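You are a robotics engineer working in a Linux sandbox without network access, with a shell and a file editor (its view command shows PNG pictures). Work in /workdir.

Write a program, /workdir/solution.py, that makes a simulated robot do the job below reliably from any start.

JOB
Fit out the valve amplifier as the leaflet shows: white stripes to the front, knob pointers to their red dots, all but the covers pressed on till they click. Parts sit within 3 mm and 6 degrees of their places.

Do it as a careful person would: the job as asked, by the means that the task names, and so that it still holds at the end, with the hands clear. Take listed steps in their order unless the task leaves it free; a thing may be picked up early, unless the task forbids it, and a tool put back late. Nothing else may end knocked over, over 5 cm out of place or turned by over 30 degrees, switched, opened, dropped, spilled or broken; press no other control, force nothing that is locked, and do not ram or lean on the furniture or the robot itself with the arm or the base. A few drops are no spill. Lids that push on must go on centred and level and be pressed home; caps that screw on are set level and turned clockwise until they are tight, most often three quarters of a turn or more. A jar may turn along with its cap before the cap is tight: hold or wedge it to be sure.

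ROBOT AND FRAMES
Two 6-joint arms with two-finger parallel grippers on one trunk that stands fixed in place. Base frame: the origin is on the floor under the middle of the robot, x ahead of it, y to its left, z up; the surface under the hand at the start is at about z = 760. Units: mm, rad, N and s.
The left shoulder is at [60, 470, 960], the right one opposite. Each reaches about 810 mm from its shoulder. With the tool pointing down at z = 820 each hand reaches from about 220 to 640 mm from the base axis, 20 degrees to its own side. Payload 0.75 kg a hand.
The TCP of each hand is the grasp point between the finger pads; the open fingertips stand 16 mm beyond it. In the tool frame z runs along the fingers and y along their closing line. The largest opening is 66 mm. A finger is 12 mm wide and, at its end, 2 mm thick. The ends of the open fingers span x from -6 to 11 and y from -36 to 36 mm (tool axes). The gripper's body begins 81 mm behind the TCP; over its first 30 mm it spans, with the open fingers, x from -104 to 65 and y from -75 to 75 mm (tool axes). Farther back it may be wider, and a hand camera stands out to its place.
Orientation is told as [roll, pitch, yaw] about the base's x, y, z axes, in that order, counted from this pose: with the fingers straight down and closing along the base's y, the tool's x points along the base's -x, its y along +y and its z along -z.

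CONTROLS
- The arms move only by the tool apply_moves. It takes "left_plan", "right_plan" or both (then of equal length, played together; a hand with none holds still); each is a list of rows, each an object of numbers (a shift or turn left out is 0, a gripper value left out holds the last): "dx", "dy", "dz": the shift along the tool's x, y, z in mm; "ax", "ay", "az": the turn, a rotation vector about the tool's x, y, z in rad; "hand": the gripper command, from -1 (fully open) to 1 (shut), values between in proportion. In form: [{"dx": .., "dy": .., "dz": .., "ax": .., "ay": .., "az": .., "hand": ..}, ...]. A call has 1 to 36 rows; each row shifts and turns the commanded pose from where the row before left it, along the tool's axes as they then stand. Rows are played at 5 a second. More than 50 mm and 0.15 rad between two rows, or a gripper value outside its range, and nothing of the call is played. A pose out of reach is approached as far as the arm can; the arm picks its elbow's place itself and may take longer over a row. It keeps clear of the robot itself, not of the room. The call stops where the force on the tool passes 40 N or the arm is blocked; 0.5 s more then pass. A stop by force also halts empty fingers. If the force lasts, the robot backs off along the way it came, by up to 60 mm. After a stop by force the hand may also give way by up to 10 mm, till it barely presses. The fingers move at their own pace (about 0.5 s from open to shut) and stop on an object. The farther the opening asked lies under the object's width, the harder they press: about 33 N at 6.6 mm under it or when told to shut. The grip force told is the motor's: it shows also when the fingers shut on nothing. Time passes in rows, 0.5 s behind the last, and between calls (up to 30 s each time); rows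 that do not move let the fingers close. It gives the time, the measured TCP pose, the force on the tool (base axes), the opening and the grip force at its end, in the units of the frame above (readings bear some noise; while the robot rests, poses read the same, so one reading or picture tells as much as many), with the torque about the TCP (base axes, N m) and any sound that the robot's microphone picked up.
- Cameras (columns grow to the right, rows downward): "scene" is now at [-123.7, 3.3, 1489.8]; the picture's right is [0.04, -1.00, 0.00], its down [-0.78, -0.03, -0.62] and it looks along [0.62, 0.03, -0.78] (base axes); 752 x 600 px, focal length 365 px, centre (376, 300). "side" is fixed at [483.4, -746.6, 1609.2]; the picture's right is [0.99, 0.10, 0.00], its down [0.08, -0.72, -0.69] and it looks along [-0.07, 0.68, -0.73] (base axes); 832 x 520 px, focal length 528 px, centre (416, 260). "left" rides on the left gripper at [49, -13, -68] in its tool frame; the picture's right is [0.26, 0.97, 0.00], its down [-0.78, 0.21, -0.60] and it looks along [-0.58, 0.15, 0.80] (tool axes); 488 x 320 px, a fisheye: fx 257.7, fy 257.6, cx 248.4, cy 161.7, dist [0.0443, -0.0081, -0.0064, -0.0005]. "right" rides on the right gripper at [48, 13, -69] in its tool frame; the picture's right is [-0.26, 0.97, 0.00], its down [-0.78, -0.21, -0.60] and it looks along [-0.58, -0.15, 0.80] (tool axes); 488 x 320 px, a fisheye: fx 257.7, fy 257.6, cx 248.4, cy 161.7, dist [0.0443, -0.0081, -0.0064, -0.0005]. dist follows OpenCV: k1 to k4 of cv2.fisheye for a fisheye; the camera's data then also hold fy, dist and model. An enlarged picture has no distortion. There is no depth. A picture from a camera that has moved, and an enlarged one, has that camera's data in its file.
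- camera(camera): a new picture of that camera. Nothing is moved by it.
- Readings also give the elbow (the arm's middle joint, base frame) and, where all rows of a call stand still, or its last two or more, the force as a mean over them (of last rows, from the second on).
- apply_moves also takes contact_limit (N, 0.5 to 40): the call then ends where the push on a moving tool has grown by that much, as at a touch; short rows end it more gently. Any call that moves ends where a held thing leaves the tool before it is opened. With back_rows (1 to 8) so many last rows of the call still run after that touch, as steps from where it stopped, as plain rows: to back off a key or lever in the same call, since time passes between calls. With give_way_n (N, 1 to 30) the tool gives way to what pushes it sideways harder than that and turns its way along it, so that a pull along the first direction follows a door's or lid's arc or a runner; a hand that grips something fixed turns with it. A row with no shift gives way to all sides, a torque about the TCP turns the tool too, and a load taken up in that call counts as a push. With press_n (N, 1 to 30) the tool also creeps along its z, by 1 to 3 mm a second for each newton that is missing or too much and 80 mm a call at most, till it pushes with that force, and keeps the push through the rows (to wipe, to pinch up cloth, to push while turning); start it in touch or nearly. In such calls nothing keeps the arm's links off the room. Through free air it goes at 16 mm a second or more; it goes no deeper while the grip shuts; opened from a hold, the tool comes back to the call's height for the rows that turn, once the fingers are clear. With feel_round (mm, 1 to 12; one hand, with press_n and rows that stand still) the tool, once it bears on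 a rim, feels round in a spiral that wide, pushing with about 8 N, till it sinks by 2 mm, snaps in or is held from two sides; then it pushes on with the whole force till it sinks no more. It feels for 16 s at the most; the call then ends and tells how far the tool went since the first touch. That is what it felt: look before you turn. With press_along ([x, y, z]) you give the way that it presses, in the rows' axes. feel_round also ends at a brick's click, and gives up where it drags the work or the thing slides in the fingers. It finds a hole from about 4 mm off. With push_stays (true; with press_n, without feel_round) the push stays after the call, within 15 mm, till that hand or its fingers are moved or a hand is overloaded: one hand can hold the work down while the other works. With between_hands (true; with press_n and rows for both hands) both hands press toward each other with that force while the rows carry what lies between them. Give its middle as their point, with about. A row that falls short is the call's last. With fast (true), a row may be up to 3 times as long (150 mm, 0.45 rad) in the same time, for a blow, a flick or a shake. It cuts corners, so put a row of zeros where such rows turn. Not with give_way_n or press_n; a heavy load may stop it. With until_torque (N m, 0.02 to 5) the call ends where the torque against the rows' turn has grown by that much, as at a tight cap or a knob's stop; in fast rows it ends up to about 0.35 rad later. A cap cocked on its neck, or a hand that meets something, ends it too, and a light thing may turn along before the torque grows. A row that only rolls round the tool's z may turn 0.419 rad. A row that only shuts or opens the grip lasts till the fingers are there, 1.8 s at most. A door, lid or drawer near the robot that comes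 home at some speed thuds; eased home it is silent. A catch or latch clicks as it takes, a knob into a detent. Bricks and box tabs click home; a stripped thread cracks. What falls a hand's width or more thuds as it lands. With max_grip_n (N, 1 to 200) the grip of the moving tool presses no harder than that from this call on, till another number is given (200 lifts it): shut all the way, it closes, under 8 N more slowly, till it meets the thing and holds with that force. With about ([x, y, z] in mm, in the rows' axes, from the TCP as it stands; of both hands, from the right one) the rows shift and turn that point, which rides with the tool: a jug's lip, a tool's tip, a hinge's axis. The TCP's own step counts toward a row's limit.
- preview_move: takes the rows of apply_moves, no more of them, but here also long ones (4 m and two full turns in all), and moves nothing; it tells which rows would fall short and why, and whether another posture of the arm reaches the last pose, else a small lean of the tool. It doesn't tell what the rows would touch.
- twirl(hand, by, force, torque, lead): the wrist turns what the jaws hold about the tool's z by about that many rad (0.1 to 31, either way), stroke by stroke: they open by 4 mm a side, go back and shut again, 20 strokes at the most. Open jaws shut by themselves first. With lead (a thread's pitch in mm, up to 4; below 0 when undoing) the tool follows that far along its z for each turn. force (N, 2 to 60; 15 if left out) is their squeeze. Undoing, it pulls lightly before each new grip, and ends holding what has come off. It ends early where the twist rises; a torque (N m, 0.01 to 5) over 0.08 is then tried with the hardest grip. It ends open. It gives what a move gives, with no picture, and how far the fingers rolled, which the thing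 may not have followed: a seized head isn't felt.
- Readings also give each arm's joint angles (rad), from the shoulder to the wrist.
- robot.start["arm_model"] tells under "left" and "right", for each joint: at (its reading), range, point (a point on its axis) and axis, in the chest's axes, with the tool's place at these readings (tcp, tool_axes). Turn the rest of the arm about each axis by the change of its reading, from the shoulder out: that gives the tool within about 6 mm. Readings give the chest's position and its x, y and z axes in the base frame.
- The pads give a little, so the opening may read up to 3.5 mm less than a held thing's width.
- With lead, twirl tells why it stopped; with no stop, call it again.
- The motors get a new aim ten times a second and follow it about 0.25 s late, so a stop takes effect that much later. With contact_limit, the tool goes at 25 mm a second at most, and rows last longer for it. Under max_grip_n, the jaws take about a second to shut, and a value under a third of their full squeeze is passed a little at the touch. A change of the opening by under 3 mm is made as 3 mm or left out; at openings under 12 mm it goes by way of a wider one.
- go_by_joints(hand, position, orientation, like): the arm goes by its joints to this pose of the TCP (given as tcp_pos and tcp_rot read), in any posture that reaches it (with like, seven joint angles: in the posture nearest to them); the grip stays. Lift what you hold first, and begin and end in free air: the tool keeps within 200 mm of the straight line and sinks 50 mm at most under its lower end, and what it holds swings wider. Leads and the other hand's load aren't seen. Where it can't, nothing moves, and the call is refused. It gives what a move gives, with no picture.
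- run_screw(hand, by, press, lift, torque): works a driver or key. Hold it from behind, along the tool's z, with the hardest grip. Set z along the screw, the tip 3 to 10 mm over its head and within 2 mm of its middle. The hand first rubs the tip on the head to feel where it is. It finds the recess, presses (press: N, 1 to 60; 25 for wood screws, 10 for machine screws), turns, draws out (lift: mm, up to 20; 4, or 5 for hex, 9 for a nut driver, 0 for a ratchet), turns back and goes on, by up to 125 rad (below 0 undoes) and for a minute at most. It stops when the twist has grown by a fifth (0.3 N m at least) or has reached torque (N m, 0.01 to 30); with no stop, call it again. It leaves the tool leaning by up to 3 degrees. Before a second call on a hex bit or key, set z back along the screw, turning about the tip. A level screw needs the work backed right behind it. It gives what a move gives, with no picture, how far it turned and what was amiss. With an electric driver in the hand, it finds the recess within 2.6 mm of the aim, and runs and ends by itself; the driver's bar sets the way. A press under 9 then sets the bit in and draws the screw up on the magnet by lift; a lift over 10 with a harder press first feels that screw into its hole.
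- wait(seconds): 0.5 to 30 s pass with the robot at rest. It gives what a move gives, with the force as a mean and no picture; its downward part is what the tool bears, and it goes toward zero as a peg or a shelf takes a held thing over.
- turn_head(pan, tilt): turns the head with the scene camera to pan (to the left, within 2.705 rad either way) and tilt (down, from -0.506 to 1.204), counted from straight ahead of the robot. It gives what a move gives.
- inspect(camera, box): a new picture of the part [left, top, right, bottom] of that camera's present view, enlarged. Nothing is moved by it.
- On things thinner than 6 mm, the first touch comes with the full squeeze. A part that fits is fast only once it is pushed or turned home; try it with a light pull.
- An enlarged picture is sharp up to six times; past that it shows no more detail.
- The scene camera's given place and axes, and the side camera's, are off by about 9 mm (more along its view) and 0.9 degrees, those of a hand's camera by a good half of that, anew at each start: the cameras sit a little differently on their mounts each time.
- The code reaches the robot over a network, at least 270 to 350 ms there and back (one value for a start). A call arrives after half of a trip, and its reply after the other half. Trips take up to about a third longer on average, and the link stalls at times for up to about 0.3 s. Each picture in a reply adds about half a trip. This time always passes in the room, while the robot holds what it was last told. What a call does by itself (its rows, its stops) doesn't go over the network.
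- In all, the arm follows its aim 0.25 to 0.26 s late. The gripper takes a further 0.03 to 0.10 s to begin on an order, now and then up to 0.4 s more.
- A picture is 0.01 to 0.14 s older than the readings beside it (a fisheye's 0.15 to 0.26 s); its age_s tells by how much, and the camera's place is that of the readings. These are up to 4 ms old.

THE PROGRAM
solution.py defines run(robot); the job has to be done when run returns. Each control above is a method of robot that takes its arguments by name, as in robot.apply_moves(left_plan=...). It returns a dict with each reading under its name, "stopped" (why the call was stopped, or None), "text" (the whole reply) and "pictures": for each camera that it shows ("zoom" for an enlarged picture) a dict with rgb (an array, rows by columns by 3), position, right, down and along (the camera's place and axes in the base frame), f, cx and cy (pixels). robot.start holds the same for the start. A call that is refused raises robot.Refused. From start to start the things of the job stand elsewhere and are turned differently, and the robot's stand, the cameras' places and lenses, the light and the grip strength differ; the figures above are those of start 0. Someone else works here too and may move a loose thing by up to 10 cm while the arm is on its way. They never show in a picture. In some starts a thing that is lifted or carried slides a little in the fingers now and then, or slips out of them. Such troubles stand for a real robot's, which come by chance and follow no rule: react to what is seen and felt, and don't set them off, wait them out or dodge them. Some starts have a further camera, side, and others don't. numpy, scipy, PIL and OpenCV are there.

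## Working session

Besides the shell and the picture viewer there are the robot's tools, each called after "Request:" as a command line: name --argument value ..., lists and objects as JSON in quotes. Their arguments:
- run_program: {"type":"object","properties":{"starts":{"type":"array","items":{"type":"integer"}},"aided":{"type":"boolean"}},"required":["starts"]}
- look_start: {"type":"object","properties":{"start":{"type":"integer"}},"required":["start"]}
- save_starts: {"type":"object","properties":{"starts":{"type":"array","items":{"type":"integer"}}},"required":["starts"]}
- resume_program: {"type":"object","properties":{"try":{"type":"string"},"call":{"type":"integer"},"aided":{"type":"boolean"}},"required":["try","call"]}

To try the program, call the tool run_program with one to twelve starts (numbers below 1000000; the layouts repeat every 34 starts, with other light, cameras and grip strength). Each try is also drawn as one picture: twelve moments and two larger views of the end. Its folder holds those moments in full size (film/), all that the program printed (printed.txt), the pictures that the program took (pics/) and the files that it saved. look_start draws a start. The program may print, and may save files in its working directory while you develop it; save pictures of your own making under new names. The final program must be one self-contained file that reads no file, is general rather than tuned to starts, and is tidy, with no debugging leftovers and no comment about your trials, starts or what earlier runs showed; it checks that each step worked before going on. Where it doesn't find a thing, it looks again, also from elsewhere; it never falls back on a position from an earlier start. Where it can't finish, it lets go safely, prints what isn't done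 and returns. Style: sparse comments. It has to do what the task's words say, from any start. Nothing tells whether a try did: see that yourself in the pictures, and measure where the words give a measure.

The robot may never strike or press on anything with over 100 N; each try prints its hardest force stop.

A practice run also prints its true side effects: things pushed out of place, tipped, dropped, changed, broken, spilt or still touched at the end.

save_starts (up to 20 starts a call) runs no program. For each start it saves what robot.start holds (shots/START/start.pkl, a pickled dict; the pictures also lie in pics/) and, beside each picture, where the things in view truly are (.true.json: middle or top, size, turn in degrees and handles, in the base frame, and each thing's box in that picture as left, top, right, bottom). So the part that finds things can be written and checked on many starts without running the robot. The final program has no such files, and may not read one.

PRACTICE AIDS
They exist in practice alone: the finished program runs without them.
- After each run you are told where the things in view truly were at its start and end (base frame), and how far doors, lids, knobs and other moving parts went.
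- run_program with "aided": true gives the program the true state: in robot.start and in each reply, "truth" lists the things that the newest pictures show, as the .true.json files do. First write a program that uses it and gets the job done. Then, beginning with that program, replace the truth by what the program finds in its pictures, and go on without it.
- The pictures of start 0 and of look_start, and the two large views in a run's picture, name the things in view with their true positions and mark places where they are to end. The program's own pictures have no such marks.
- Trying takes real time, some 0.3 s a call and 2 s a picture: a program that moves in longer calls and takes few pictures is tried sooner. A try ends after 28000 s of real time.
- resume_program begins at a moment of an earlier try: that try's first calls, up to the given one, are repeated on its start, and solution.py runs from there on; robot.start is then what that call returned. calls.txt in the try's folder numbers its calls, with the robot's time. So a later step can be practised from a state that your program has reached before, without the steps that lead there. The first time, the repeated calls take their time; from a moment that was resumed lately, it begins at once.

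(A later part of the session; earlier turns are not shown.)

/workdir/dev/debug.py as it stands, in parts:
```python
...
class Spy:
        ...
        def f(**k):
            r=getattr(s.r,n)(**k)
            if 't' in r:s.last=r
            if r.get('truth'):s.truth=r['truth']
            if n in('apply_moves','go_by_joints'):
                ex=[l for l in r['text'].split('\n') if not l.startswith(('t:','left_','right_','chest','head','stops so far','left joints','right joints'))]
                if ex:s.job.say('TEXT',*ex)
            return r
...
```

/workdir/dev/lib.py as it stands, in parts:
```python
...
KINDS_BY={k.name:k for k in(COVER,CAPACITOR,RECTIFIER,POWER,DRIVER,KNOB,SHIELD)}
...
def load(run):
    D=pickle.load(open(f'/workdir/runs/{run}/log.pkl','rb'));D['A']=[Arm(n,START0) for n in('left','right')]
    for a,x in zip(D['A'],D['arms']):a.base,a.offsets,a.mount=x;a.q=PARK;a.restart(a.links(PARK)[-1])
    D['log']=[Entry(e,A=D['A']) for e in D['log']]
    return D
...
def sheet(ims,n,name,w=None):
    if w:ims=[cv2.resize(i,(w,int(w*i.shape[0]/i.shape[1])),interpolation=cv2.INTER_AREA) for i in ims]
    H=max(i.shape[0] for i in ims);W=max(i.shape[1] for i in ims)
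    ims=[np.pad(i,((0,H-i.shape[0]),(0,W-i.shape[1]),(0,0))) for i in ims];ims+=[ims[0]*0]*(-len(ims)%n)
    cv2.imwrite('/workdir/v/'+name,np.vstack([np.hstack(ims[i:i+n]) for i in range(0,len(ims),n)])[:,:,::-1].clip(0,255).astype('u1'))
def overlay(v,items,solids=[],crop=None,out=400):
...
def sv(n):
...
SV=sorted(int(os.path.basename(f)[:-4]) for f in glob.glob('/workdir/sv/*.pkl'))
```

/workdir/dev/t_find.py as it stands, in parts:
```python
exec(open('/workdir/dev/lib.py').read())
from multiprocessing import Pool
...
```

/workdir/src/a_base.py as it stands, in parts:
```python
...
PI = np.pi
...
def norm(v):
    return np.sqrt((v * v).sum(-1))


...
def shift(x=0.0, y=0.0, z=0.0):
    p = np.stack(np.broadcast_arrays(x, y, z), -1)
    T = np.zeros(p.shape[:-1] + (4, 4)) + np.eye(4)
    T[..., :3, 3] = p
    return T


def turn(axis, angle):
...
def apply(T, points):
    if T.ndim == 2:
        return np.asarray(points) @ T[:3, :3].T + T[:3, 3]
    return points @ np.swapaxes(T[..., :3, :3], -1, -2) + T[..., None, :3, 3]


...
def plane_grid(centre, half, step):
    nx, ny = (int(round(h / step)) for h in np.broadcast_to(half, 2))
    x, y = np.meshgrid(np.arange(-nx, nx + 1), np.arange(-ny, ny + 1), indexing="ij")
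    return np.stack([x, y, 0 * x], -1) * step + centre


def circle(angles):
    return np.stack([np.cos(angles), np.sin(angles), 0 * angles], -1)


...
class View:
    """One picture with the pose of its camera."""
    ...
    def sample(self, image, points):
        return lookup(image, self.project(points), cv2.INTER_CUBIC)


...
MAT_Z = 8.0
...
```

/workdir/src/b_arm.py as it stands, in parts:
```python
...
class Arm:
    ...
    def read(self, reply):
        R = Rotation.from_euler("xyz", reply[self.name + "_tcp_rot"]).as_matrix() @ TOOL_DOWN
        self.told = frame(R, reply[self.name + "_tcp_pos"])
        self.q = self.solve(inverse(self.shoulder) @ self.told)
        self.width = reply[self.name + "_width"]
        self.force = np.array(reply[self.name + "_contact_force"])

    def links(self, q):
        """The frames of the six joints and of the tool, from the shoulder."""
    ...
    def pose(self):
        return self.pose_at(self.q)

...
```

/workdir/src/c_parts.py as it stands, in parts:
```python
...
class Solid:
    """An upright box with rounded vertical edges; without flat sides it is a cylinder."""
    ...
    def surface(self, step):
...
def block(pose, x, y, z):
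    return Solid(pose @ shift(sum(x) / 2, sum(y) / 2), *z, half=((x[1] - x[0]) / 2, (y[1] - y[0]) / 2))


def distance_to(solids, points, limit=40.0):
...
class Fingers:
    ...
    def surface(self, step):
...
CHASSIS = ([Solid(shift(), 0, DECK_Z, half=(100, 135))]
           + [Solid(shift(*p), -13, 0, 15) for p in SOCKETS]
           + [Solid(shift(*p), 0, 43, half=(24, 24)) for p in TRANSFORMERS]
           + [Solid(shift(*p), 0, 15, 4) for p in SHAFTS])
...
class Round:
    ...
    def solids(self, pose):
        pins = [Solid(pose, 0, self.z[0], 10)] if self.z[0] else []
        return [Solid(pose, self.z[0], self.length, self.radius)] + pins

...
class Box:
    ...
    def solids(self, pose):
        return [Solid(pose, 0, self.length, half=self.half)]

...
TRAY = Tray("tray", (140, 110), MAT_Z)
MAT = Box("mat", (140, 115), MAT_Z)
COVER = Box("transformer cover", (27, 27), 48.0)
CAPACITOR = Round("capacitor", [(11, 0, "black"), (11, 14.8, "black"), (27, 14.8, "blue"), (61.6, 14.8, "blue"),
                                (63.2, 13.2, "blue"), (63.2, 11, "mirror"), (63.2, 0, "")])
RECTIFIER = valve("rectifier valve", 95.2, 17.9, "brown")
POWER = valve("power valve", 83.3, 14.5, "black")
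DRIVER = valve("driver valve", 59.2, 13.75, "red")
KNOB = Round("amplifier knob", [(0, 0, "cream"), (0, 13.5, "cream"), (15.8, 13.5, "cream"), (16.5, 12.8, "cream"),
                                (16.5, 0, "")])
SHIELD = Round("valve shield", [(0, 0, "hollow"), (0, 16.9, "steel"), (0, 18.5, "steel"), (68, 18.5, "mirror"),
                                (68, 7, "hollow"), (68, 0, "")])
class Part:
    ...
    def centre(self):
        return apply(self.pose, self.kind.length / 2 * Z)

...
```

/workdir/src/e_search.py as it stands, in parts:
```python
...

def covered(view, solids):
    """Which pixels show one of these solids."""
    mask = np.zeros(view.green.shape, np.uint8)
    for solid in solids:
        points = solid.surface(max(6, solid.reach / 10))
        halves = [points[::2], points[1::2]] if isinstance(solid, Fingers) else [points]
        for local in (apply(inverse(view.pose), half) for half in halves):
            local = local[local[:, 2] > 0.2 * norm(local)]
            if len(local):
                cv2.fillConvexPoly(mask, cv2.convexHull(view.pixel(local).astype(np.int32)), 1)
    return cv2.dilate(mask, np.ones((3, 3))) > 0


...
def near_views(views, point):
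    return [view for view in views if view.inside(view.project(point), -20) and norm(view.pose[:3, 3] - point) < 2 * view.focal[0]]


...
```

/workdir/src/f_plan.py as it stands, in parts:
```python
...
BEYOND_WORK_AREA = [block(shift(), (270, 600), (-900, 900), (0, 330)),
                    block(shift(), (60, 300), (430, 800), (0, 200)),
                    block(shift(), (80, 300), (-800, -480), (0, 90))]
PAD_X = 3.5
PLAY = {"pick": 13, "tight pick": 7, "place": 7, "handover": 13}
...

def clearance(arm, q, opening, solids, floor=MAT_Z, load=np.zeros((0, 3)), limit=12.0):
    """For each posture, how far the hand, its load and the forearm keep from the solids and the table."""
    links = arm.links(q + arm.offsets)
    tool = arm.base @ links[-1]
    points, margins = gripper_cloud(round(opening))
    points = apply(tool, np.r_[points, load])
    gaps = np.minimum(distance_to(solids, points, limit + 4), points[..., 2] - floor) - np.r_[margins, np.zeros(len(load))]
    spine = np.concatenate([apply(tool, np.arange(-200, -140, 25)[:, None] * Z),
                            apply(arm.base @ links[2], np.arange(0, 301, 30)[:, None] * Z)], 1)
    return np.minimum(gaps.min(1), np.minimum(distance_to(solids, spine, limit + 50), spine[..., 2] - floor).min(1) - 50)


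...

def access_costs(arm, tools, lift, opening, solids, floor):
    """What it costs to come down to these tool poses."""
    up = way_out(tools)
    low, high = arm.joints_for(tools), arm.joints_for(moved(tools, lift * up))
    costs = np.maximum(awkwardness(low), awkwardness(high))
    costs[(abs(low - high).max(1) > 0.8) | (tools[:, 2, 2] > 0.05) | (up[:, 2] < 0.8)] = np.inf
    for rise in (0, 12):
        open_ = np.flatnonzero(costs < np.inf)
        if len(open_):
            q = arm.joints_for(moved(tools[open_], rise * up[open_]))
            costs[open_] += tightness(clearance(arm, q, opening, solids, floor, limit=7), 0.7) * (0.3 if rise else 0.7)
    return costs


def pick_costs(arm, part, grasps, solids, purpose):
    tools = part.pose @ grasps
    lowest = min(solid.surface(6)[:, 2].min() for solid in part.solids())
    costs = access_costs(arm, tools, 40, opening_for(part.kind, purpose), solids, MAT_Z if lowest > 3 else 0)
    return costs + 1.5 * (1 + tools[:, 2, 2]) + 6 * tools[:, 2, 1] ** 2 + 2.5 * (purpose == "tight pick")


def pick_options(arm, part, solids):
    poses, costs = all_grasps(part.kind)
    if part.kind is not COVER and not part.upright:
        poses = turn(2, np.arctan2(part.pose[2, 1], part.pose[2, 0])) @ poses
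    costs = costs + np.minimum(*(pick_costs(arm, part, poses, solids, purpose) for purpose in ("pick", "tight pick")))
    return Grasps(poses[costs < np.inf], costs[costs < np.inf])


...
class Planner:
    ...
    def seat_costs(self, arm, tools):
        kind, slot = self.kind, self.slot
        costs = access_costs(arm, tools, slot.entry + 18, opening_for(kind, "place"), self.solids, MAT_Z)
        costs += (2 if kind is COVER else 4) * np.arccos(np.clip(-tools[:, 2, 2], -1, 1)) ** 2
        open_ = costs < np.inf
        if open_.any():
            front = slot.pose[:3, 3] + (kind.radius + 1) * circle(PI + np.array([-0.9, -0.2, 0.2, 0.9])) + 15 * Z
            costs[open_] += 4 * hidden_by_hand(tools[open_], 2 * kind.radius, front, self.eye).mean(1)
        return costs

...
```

```bash
cd /workdir
python3 - <<'E'
p='/workdir/src/f_plan.py';s=open(p).read()
s=s.replace("def clearance(arm, q, opening, solids, floor=MAT_Z,","def clearance(arm, q, opening, solids, floor=0,")
s=s.replace('''    points = apply(tool, np.r_[points, load])
    gaps = np.minimum(distance_to(solids, points, limit + 4), points[..., 2] - floor) - np.r_[margins, np.zeros(len(load))]
''','''    points = np.r_[points, load]
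    gaps = distance_to(ROBOT_BODY, apply(arm.shoulder @ arm.links(q)[-1], points), limit + 4)
    points = apply(tool, points)
    gaps = np.minimum(gaps, np.minimum(distance_to(solids, points, limit + 4), points[..., 2] - floor))
    gaps -= np.r_[margins, np.zeros(len(load))]
''')
s=s.replace("PAD_X = 3.5",'''# In the robot's own frame, with the distance that it keeps.
ROBOT_BODY = [block(shift(), (-300, 182), (-570, 570), (600, 850))] + [Solid(shift(60, y), 850, 1000, 110) for y in (470, -470)]
PAD_X = 3.5''')
s=s.replace("def access_costs(arm, tools, lift, opening, solids, floor):","def access_costs(arm, tools, lift, opening, solids):").replace("opening, solids, floor, limit=7)","opening, solids, limit=7)")
s=s.replace('''    lowest = min(solid.surface(6)[:, 2].min() for solid in part.solids())
''','').replace(", solids, MAT_Z if lowest > 3 else 0)",", solids)").replace('self.solids, MAT_Z)','self.solids)')
open(p,'w').write(s)
E
cat >> dev/lib.py <<'E'
def found(n):
    D=pickle.load(open(f'/workdir/sv/{n}.found','rb'));F=[]
    for k,T,keyed in D['parts']:F.append(Part(KINDS_BY[k],T));F[-1].keyed=keyed
    return F,[Part(k,T) for k,T in zip((TRAY,MAT),D['mats'])]
def topmap(F,M,labels={},k=1.4):
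    c=M[0].centre;im=np.full((int(330*k),int(270*k),3),255,'u1');f=lambda p:np.stack([(c[1]+140-p[...,1])*k,(c[0]+160-p[...,0])*k],-1).astype('i4')
    for s in M[0].solids():cv2.polylines(im,[cv2.convexHull(f(s.surface(3 if s.radius else 50)))],True,(150,100,40),1)
    for p in F:
        col={CAPACITOR:(60,90,255),DRIVER:(230,40,40),RECTIFIER:(160,100,20)}.get(p.kind,(90,90,90))
        for s in p.solids():cv2.polylines(im,[cv2.convexHull(f(s.surface(3)))],True,col,2)
    for p,t in labels.items():cv2.putText(im,t,tuple(map(int,f(p.centre)-[14,-4])),0,.45,(0,0,0),1)
    return im
E
cat > /tmp/a.py <<'E'
exec(open('/workdir/dev/lib.py').read())
ims=[]
for n in SV[:-1]:
    V,P,A=sv(n);F,M=found(n);L={}
    for p in F:
        if p.centre[1]>0 and not p.upright:
            S=CHASSIS+BEYOND_WORK_AREA+[s for q in F+M if q is not p for s in q.solids()];o=pick_options(A[0],p,S);o2=pick_options(A[0],p,CHASSIS+M[0].solids());L[p]=f'{len(o.costs)}/{len(o2.costs)}'
    ims.append(topmap(F,M,L));cv2.putText(ims[-1],str(n),(3,20),0,.7,(0,0,0),2)
sheet(ims,5,'a.png')
E
python3 /tmp/a.py
```

```text
(no output)
```

View /workdir/v/a.png

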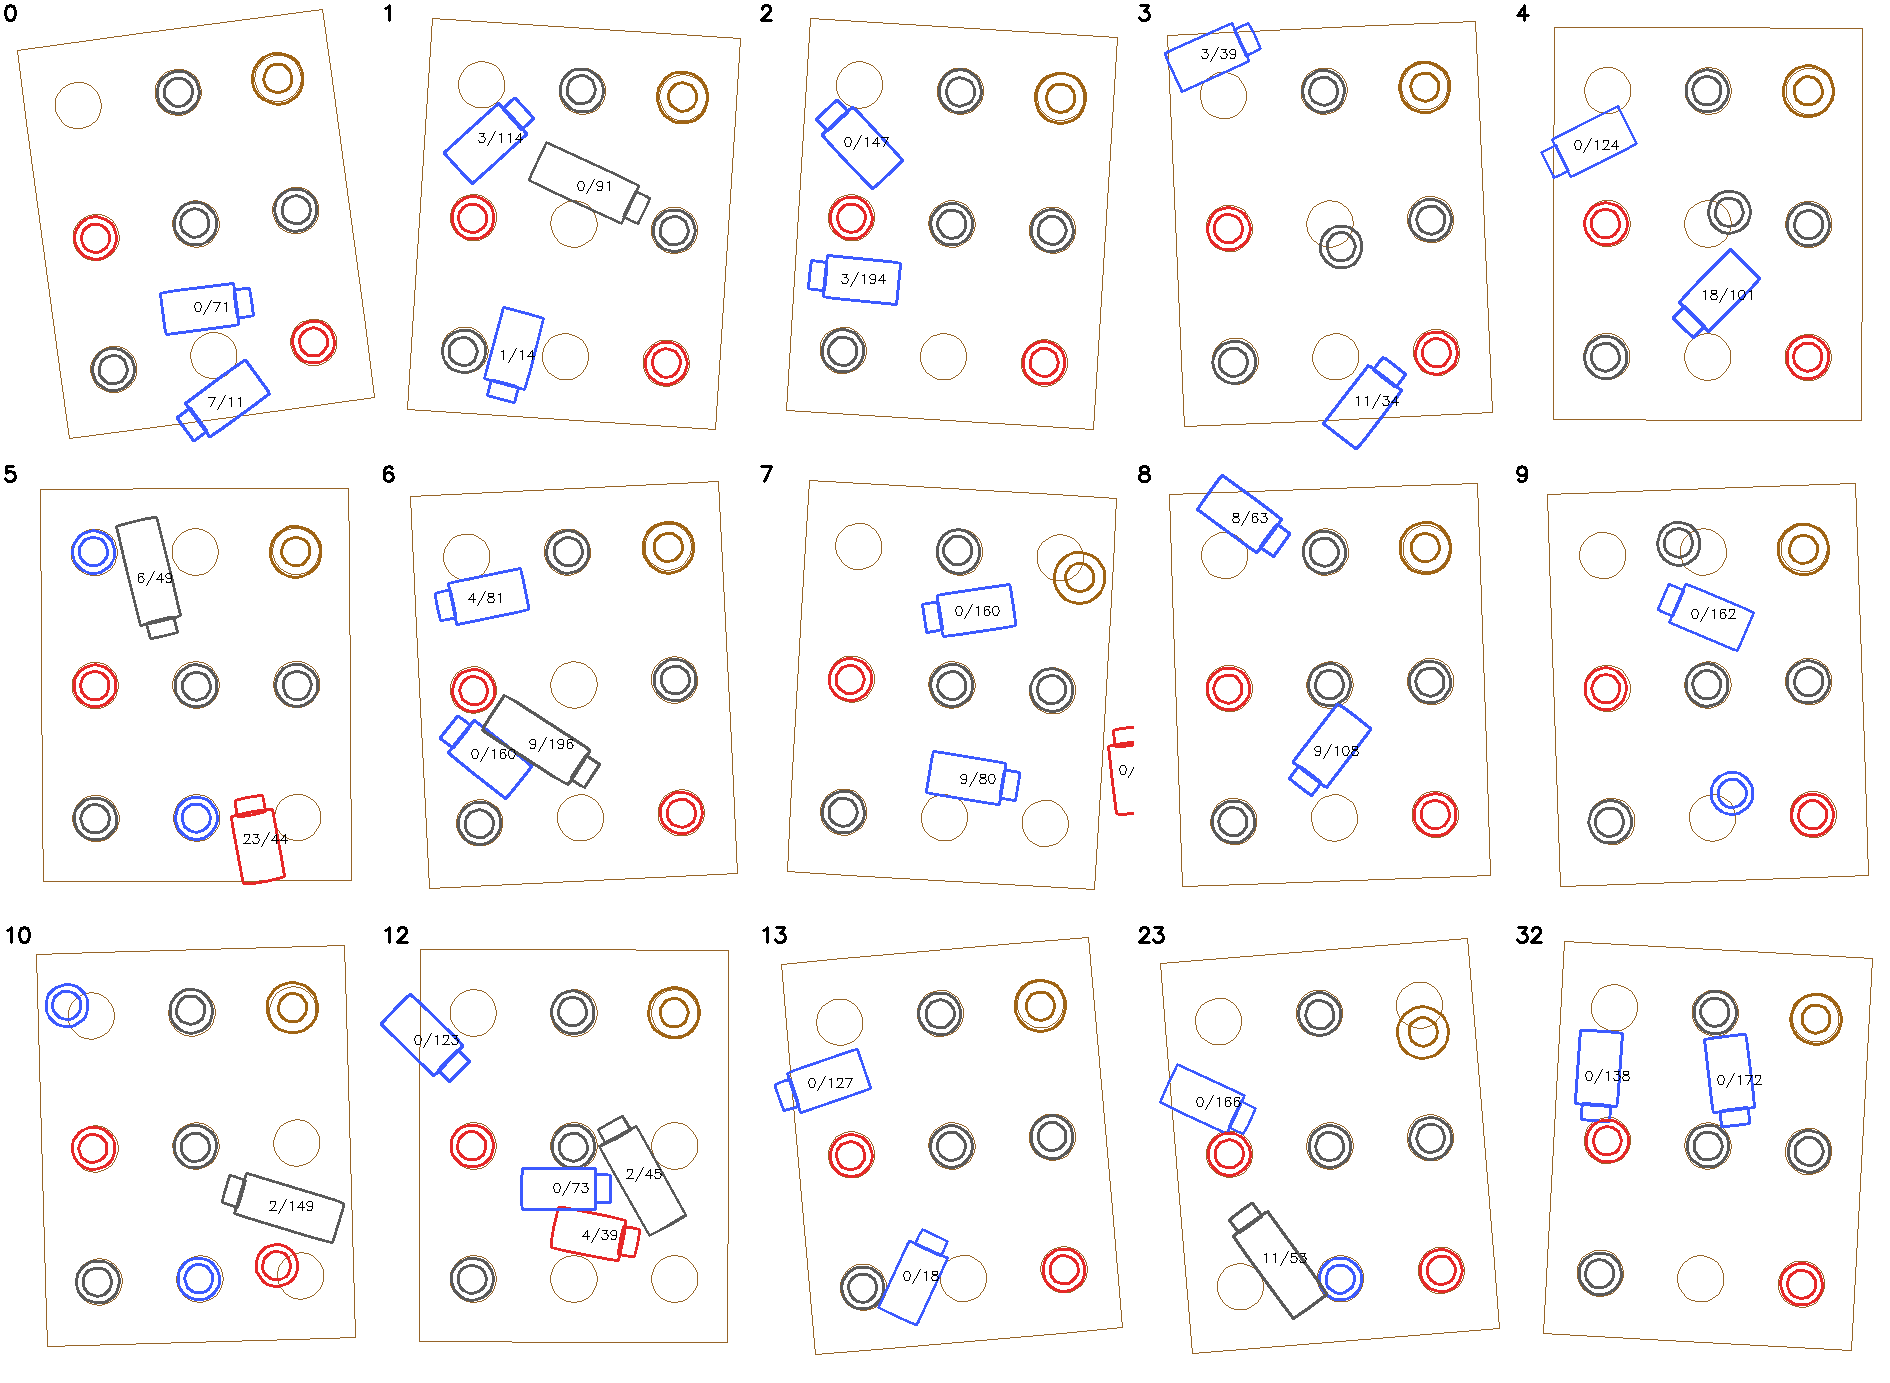

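```bash
cd /workdir && ls v | tr '\n' ' ' | cut -c1-600; grep -l -i leaf dev/*.py; ls runs | head -12 | tr '\n' ' '; ls runs/001_start0/pics runs/002_start0/pics | tr '\n' ' ' | cut -c1-900
```

```text
a.png b.png g1.png g2.png g3.png m.png m2.png p1.png p2.png p3.png preheld.png s.png 
002_start1 004_start0 005_start0 005_start34 005_start68 006_start0 007_start0 008_start0 008_start4 008_start7 009_start11 009_start17 ls: cannot access 'runs/001_start0/pics': No such file or directory
ls: cannot access 'runs/002_start0/pics': No such file or directory
```

```bash
cd /workdir && cat > solution.py <<'E'
import cv2,numpy as np
def run(robot):
    t=[t for t in robot.start['truth']]
    print({x['name'] for x in t})
    p=robot.inspect(camera='scene',box=[340,125,490,215])['pictures']['zoom']
    cv2.imwrite('leaf.png',p['rgb'][:,:,::-1])
E
```

```text
(no output)
```

Request:
run_program --starts '[0]' --aided true

```text
start 0: the program ran to its end; ended at 1 s after 1 calls; force stops 0; side effects: none; picture: runs/024_start0/film.png
truly, at the start (base frame, mm): transformer cover middle [468.0, -145.0, 792.0], turned -88.0 degrees; transformer cover middle [473.0, -255.0, 792.0], turned -88.0 degrees; power valve middle [276.0, 414.0, 811.0], turned -82.0 degrees; power valve middle [379.0, 355.0, 811.0], turned -82.0 degrees; power valve middle [389.0, 284.0, 811.0], turned -82.0 degrees; power valve middle [473.0, 368.0, 811.0], turned -82.0 degrees; driver valve middle [295.0, 271.0, 799.0], turned -82.0 degrees; driver valve middle [370.0, 427.0, 799.0], turned -82.0 degrees; rectifier valve middle [483.0, 297.0, 817.0], turned -82.0 degrees; capacitor middle [251.0, 337.0, 783.0], turned -51.0 degrees; capacitor middle [320.0, 346.0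, 783.0], turned 100.0 degrees; valve shield middle [362.0, -170.0, 786.0], turned -157.0 degrees; valve shield middle [373.0, -318.0, 786.0], turned 60.0 degrees; amplifier knob middle [296.0, -140.0, 776.0], turned -107.0 degrees; amplifier knob middle [286.0, -208.0, 776.0], turned -88.0 degrees; amplifier knob middle [289.0, -278.0, 776.0], turned -88.0 degrees
truly, at the end (base frame, mm): transformer cover middle [468.0, -145.0, 792.0], turned -88.0 degrees; transformer cover middle [473.0, -255.0, 792.0], turned -88.0 degrees; power valve middle [276.0, 414.0, 811.0], turned -82.0 degrees; power valve middle [379.0, 355.0, 811.0], turned -82.0 degrees; power valve middle [389.0, 284.0, 811.0], turned -82.0 degrees; power valve middle [473.0, 368.0, 811.0], turned -82.0 degrees; driver valve middle [295.0, 271.0, 799.0], turned -82.0 degrees; driver valve middle [370.0, 427.0, 799.0], turned -82.0 degrees; rectifier valve middle [483.0, 297.0, 817.0], turned -82.0 degrees; capacitor middle [251.0, 337.0, 783.0], turned -51.0 degrees; capacitor middle [320.0, 346.0, 783.0], turned 100.0 degrees; valve shield middle [362.0, -170.0, 786.0], turned -157.0 degrees; valve shield middle [373.0, -318.0, 786.0], turned 60.0 degrees; amplifier knob middle [296.0, -140.0, 776.0], turned -107.0 degrees; amplifier knob middle [286.0, -208.0, 776.0], turned -88.0 degrees; amplifier knob middle [289.0, -278.0, 776.0], turned -88.0 degrees
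{'driver valve', 'power valve', 'amplifier knob', 'capacitor', 'rectifier valve', 'transformer cover', 'valve shield'}
```

View /workdir/runs/024_start0/leaf.png

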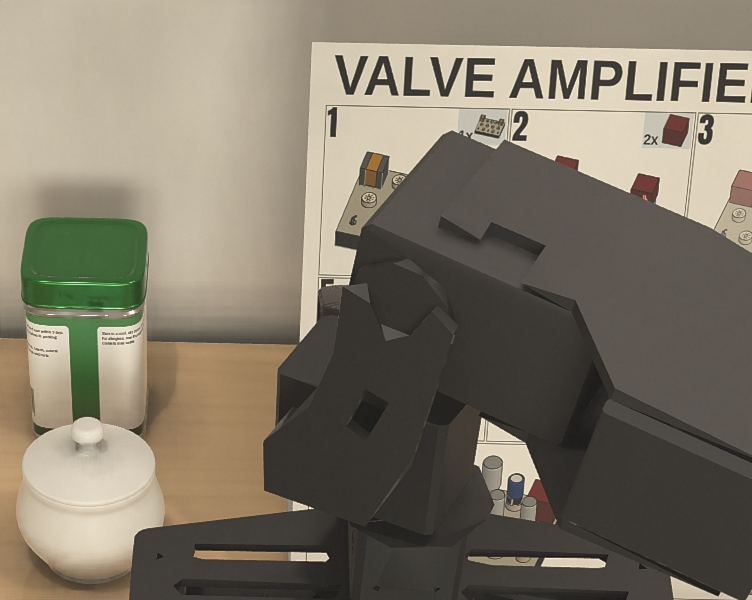

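```bash
cd /workdir && cat > /tmp/a.py <<'E'
exec(open('/workdir/dev/lib.py').read())
rng=np.random.default_rng(0)
def fine(p,skew,N=5000):
    about,h,tilt,depth,sk=rng.uniform([-.6,14,.4,7,-skew],[.6,p.kind.length-(5 if p.kind is CAPACITOR else 11),PI-.4,12,skew],(N,5)).T
    return turn(2,np.arctan2(p.pose[2,1],p.pose[2,0])+PI+about)@shift(z=h)@turn(0,sk)@turn(1,PI-tilt)@turn(2,PI*rng.integers(2,size=N))@shift(-PAD_X,0,-depth),sk
for n in SV[:-1]:
    V,P,A=sv(n);F,M=found(n)
    for p in F:
        if p.kind is CAPACITOR and not p.upright:
            sol=lambda *but:CHASSIS+BEYOND_WORK_AREA+[s for q in F+M if q not in but for s in q.solids()]
            if len(pick_options(A[0],p,sol(p)).costs):continue
            G,_=fine(p,0);c=access_costs(A[0],p.pose@G,40,36.6,sol(p));G2,_=fine(p,.45);c2=access_costs(A[0],p.pose@G2,40,43,sol(p))
            bl=[(q.kind.name[:3],'up' if q.upright else 'ly',len(pick_options(A[0],p,sol(p,q)).costs)) for q in F if q is not p and norm(q.centre-p.centre)<90]
            print(n,p.centre.round(),(c<np.inf).sum(),c.min().round(1),'skew',(c2<np.inf).sum(),c2.min().round(1),[b for b in bl if b[2]])
E
python3 /tmp/a.py
```

```text
0 [-61. 272.  23.] 17 0.5 skew 16 0.5 [('pow', 'up', 20), ('pow', 'up', 4)]
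2 [ 62. 358.  24.] 5 2.4 skew 3 2.1 [('pow', 'up', 2), ('dri', 'up', 13)]
4 [ 57. 376.  22.] 0 inf skew 4 2.6 [('dri', 'up', 6)]
6 [-38. 338.  24.] 0 inf skew 0 inf [('pow', 'ly', 3)]
7 [ 56. 278.  23.] 0 inf skew 0 inf [('pow', 'up', 10)]
9 [ 64. 272.  24.] 0 inf skew 0 inf [('pow', 'up', 12), ('pow', 'up', 7)]
12 [ 77. 384.  21.] 0 inf skew 0 inf [('dri', 'up', 1)]
12 [-30. 285.  23.] 0 inf skew 0 inf [('pow', 'up', 8), ('dri', 'up', 1)]
13 [-89. 302.  22.] 0 inf skew 7 2.4 [('pow', 'up', 13)]
13 [ 49. 370.  22.] 1 2.4 skew 2 4.0 [('dri', 'up', 18)]
23 [ 30. 366.  23.] 1 4.8 skew 12 0.6 [('dri', 'up', 6)]
32 [ 53. 275.  23.] 7 2.8 skew 8 2.4 [('rec', 'up', 4), ('pow', 'up', 4), ('pow', 'up', 8)]
32 [ 57. 369.  22.] 0 inf skew 3 1.1 []
```

```bash
cd /workdir && cat > /tmp/a.py <<'E'
exec(open('/workdir/dev/lib.py').read())
import json
ims=[]
for n in range(34):
    if n in SV:continue
    st=pickle.load(open(f'/workdir/shots/{n}/start.pkl','rb'));v=View(st['pictures']['scene']);T=json.load(open(glob.glob(f'/workdir/shots/{n}/pics/*scene.true.json')[0]))
    T=T if isinstance(T,list) else T['things']
    im=np.full((250,470,3),255,'u1');c=np.mean([t['centre'] for t in T],0)
    for t in T:
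        k=KINDS_BY[t['name']];p=(np.array(t['centre'])-c)*.62;col={CAPACITOR:(60,90,255),DRIVER:(230,40,40),RECTIFIER:(160,100,20),COVER:(120,0,30),KNOB:(200,190,100),SHIELD:(0,170,170)}.get(k,(60,60,60));u=(int(215-p[1]),int(125-p[0]))
        cv2.circle(im,u,int(k.radius*.62),col,-1 if t['tilt']<30 else 2)
        z=t['centre'][2]-760;ex={CAPACITOR:(41,23),DRIVER:(39,23),POWER:(51,23),RECTIFIER:(57,25),COVER:(32,),KNOB:(16,),SHIELD:(42,26)}[k]
        if min(abs(z-e) for e in ex)>1.5 or 4<t['tilt']<86 or t['tilt']>94:cv2.putText(im,f"z{z:.0f} t{t['tilt']:.0f}",(u[0]+8,u[1]),0,.4,(0,0,0))
    cv2.putText(im,f'{n} ({len(T)})',(3,20),0,.6,(0,0,0),2);cv2.rectangle(im,(0,0),(469,249),(0,0,0));ims.append(im)
J=[]
for n in(0,3,5,7,12,32):
    V,P,A=sv(n);J.append(cv2.resize(V[0].sample(V[0].rgb,plane_grid([130,480,0],(125,110),1))[::-1,::-1],(220,250)))
ims+=[np.hstack(J[i:i+2]) for i in(0,2,4)]
V,P,A=sv(7);p=[p for p in P if p.kind is DRIVER and not p.upright][0];print(p.centre,p.pose[:3,2]);ims+=[np.hstack([overlay(v,[],[],(p.centre,170),235) for v in near_views(V,p.centre)[i:i+2]]) for i in(1,3)]
sheet(ims,4,'a.png')
E
python3 /tmp/a.py
```

```text
[-57.73 160.89  15.76] [-0.99 -0.12 -0.07]
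```

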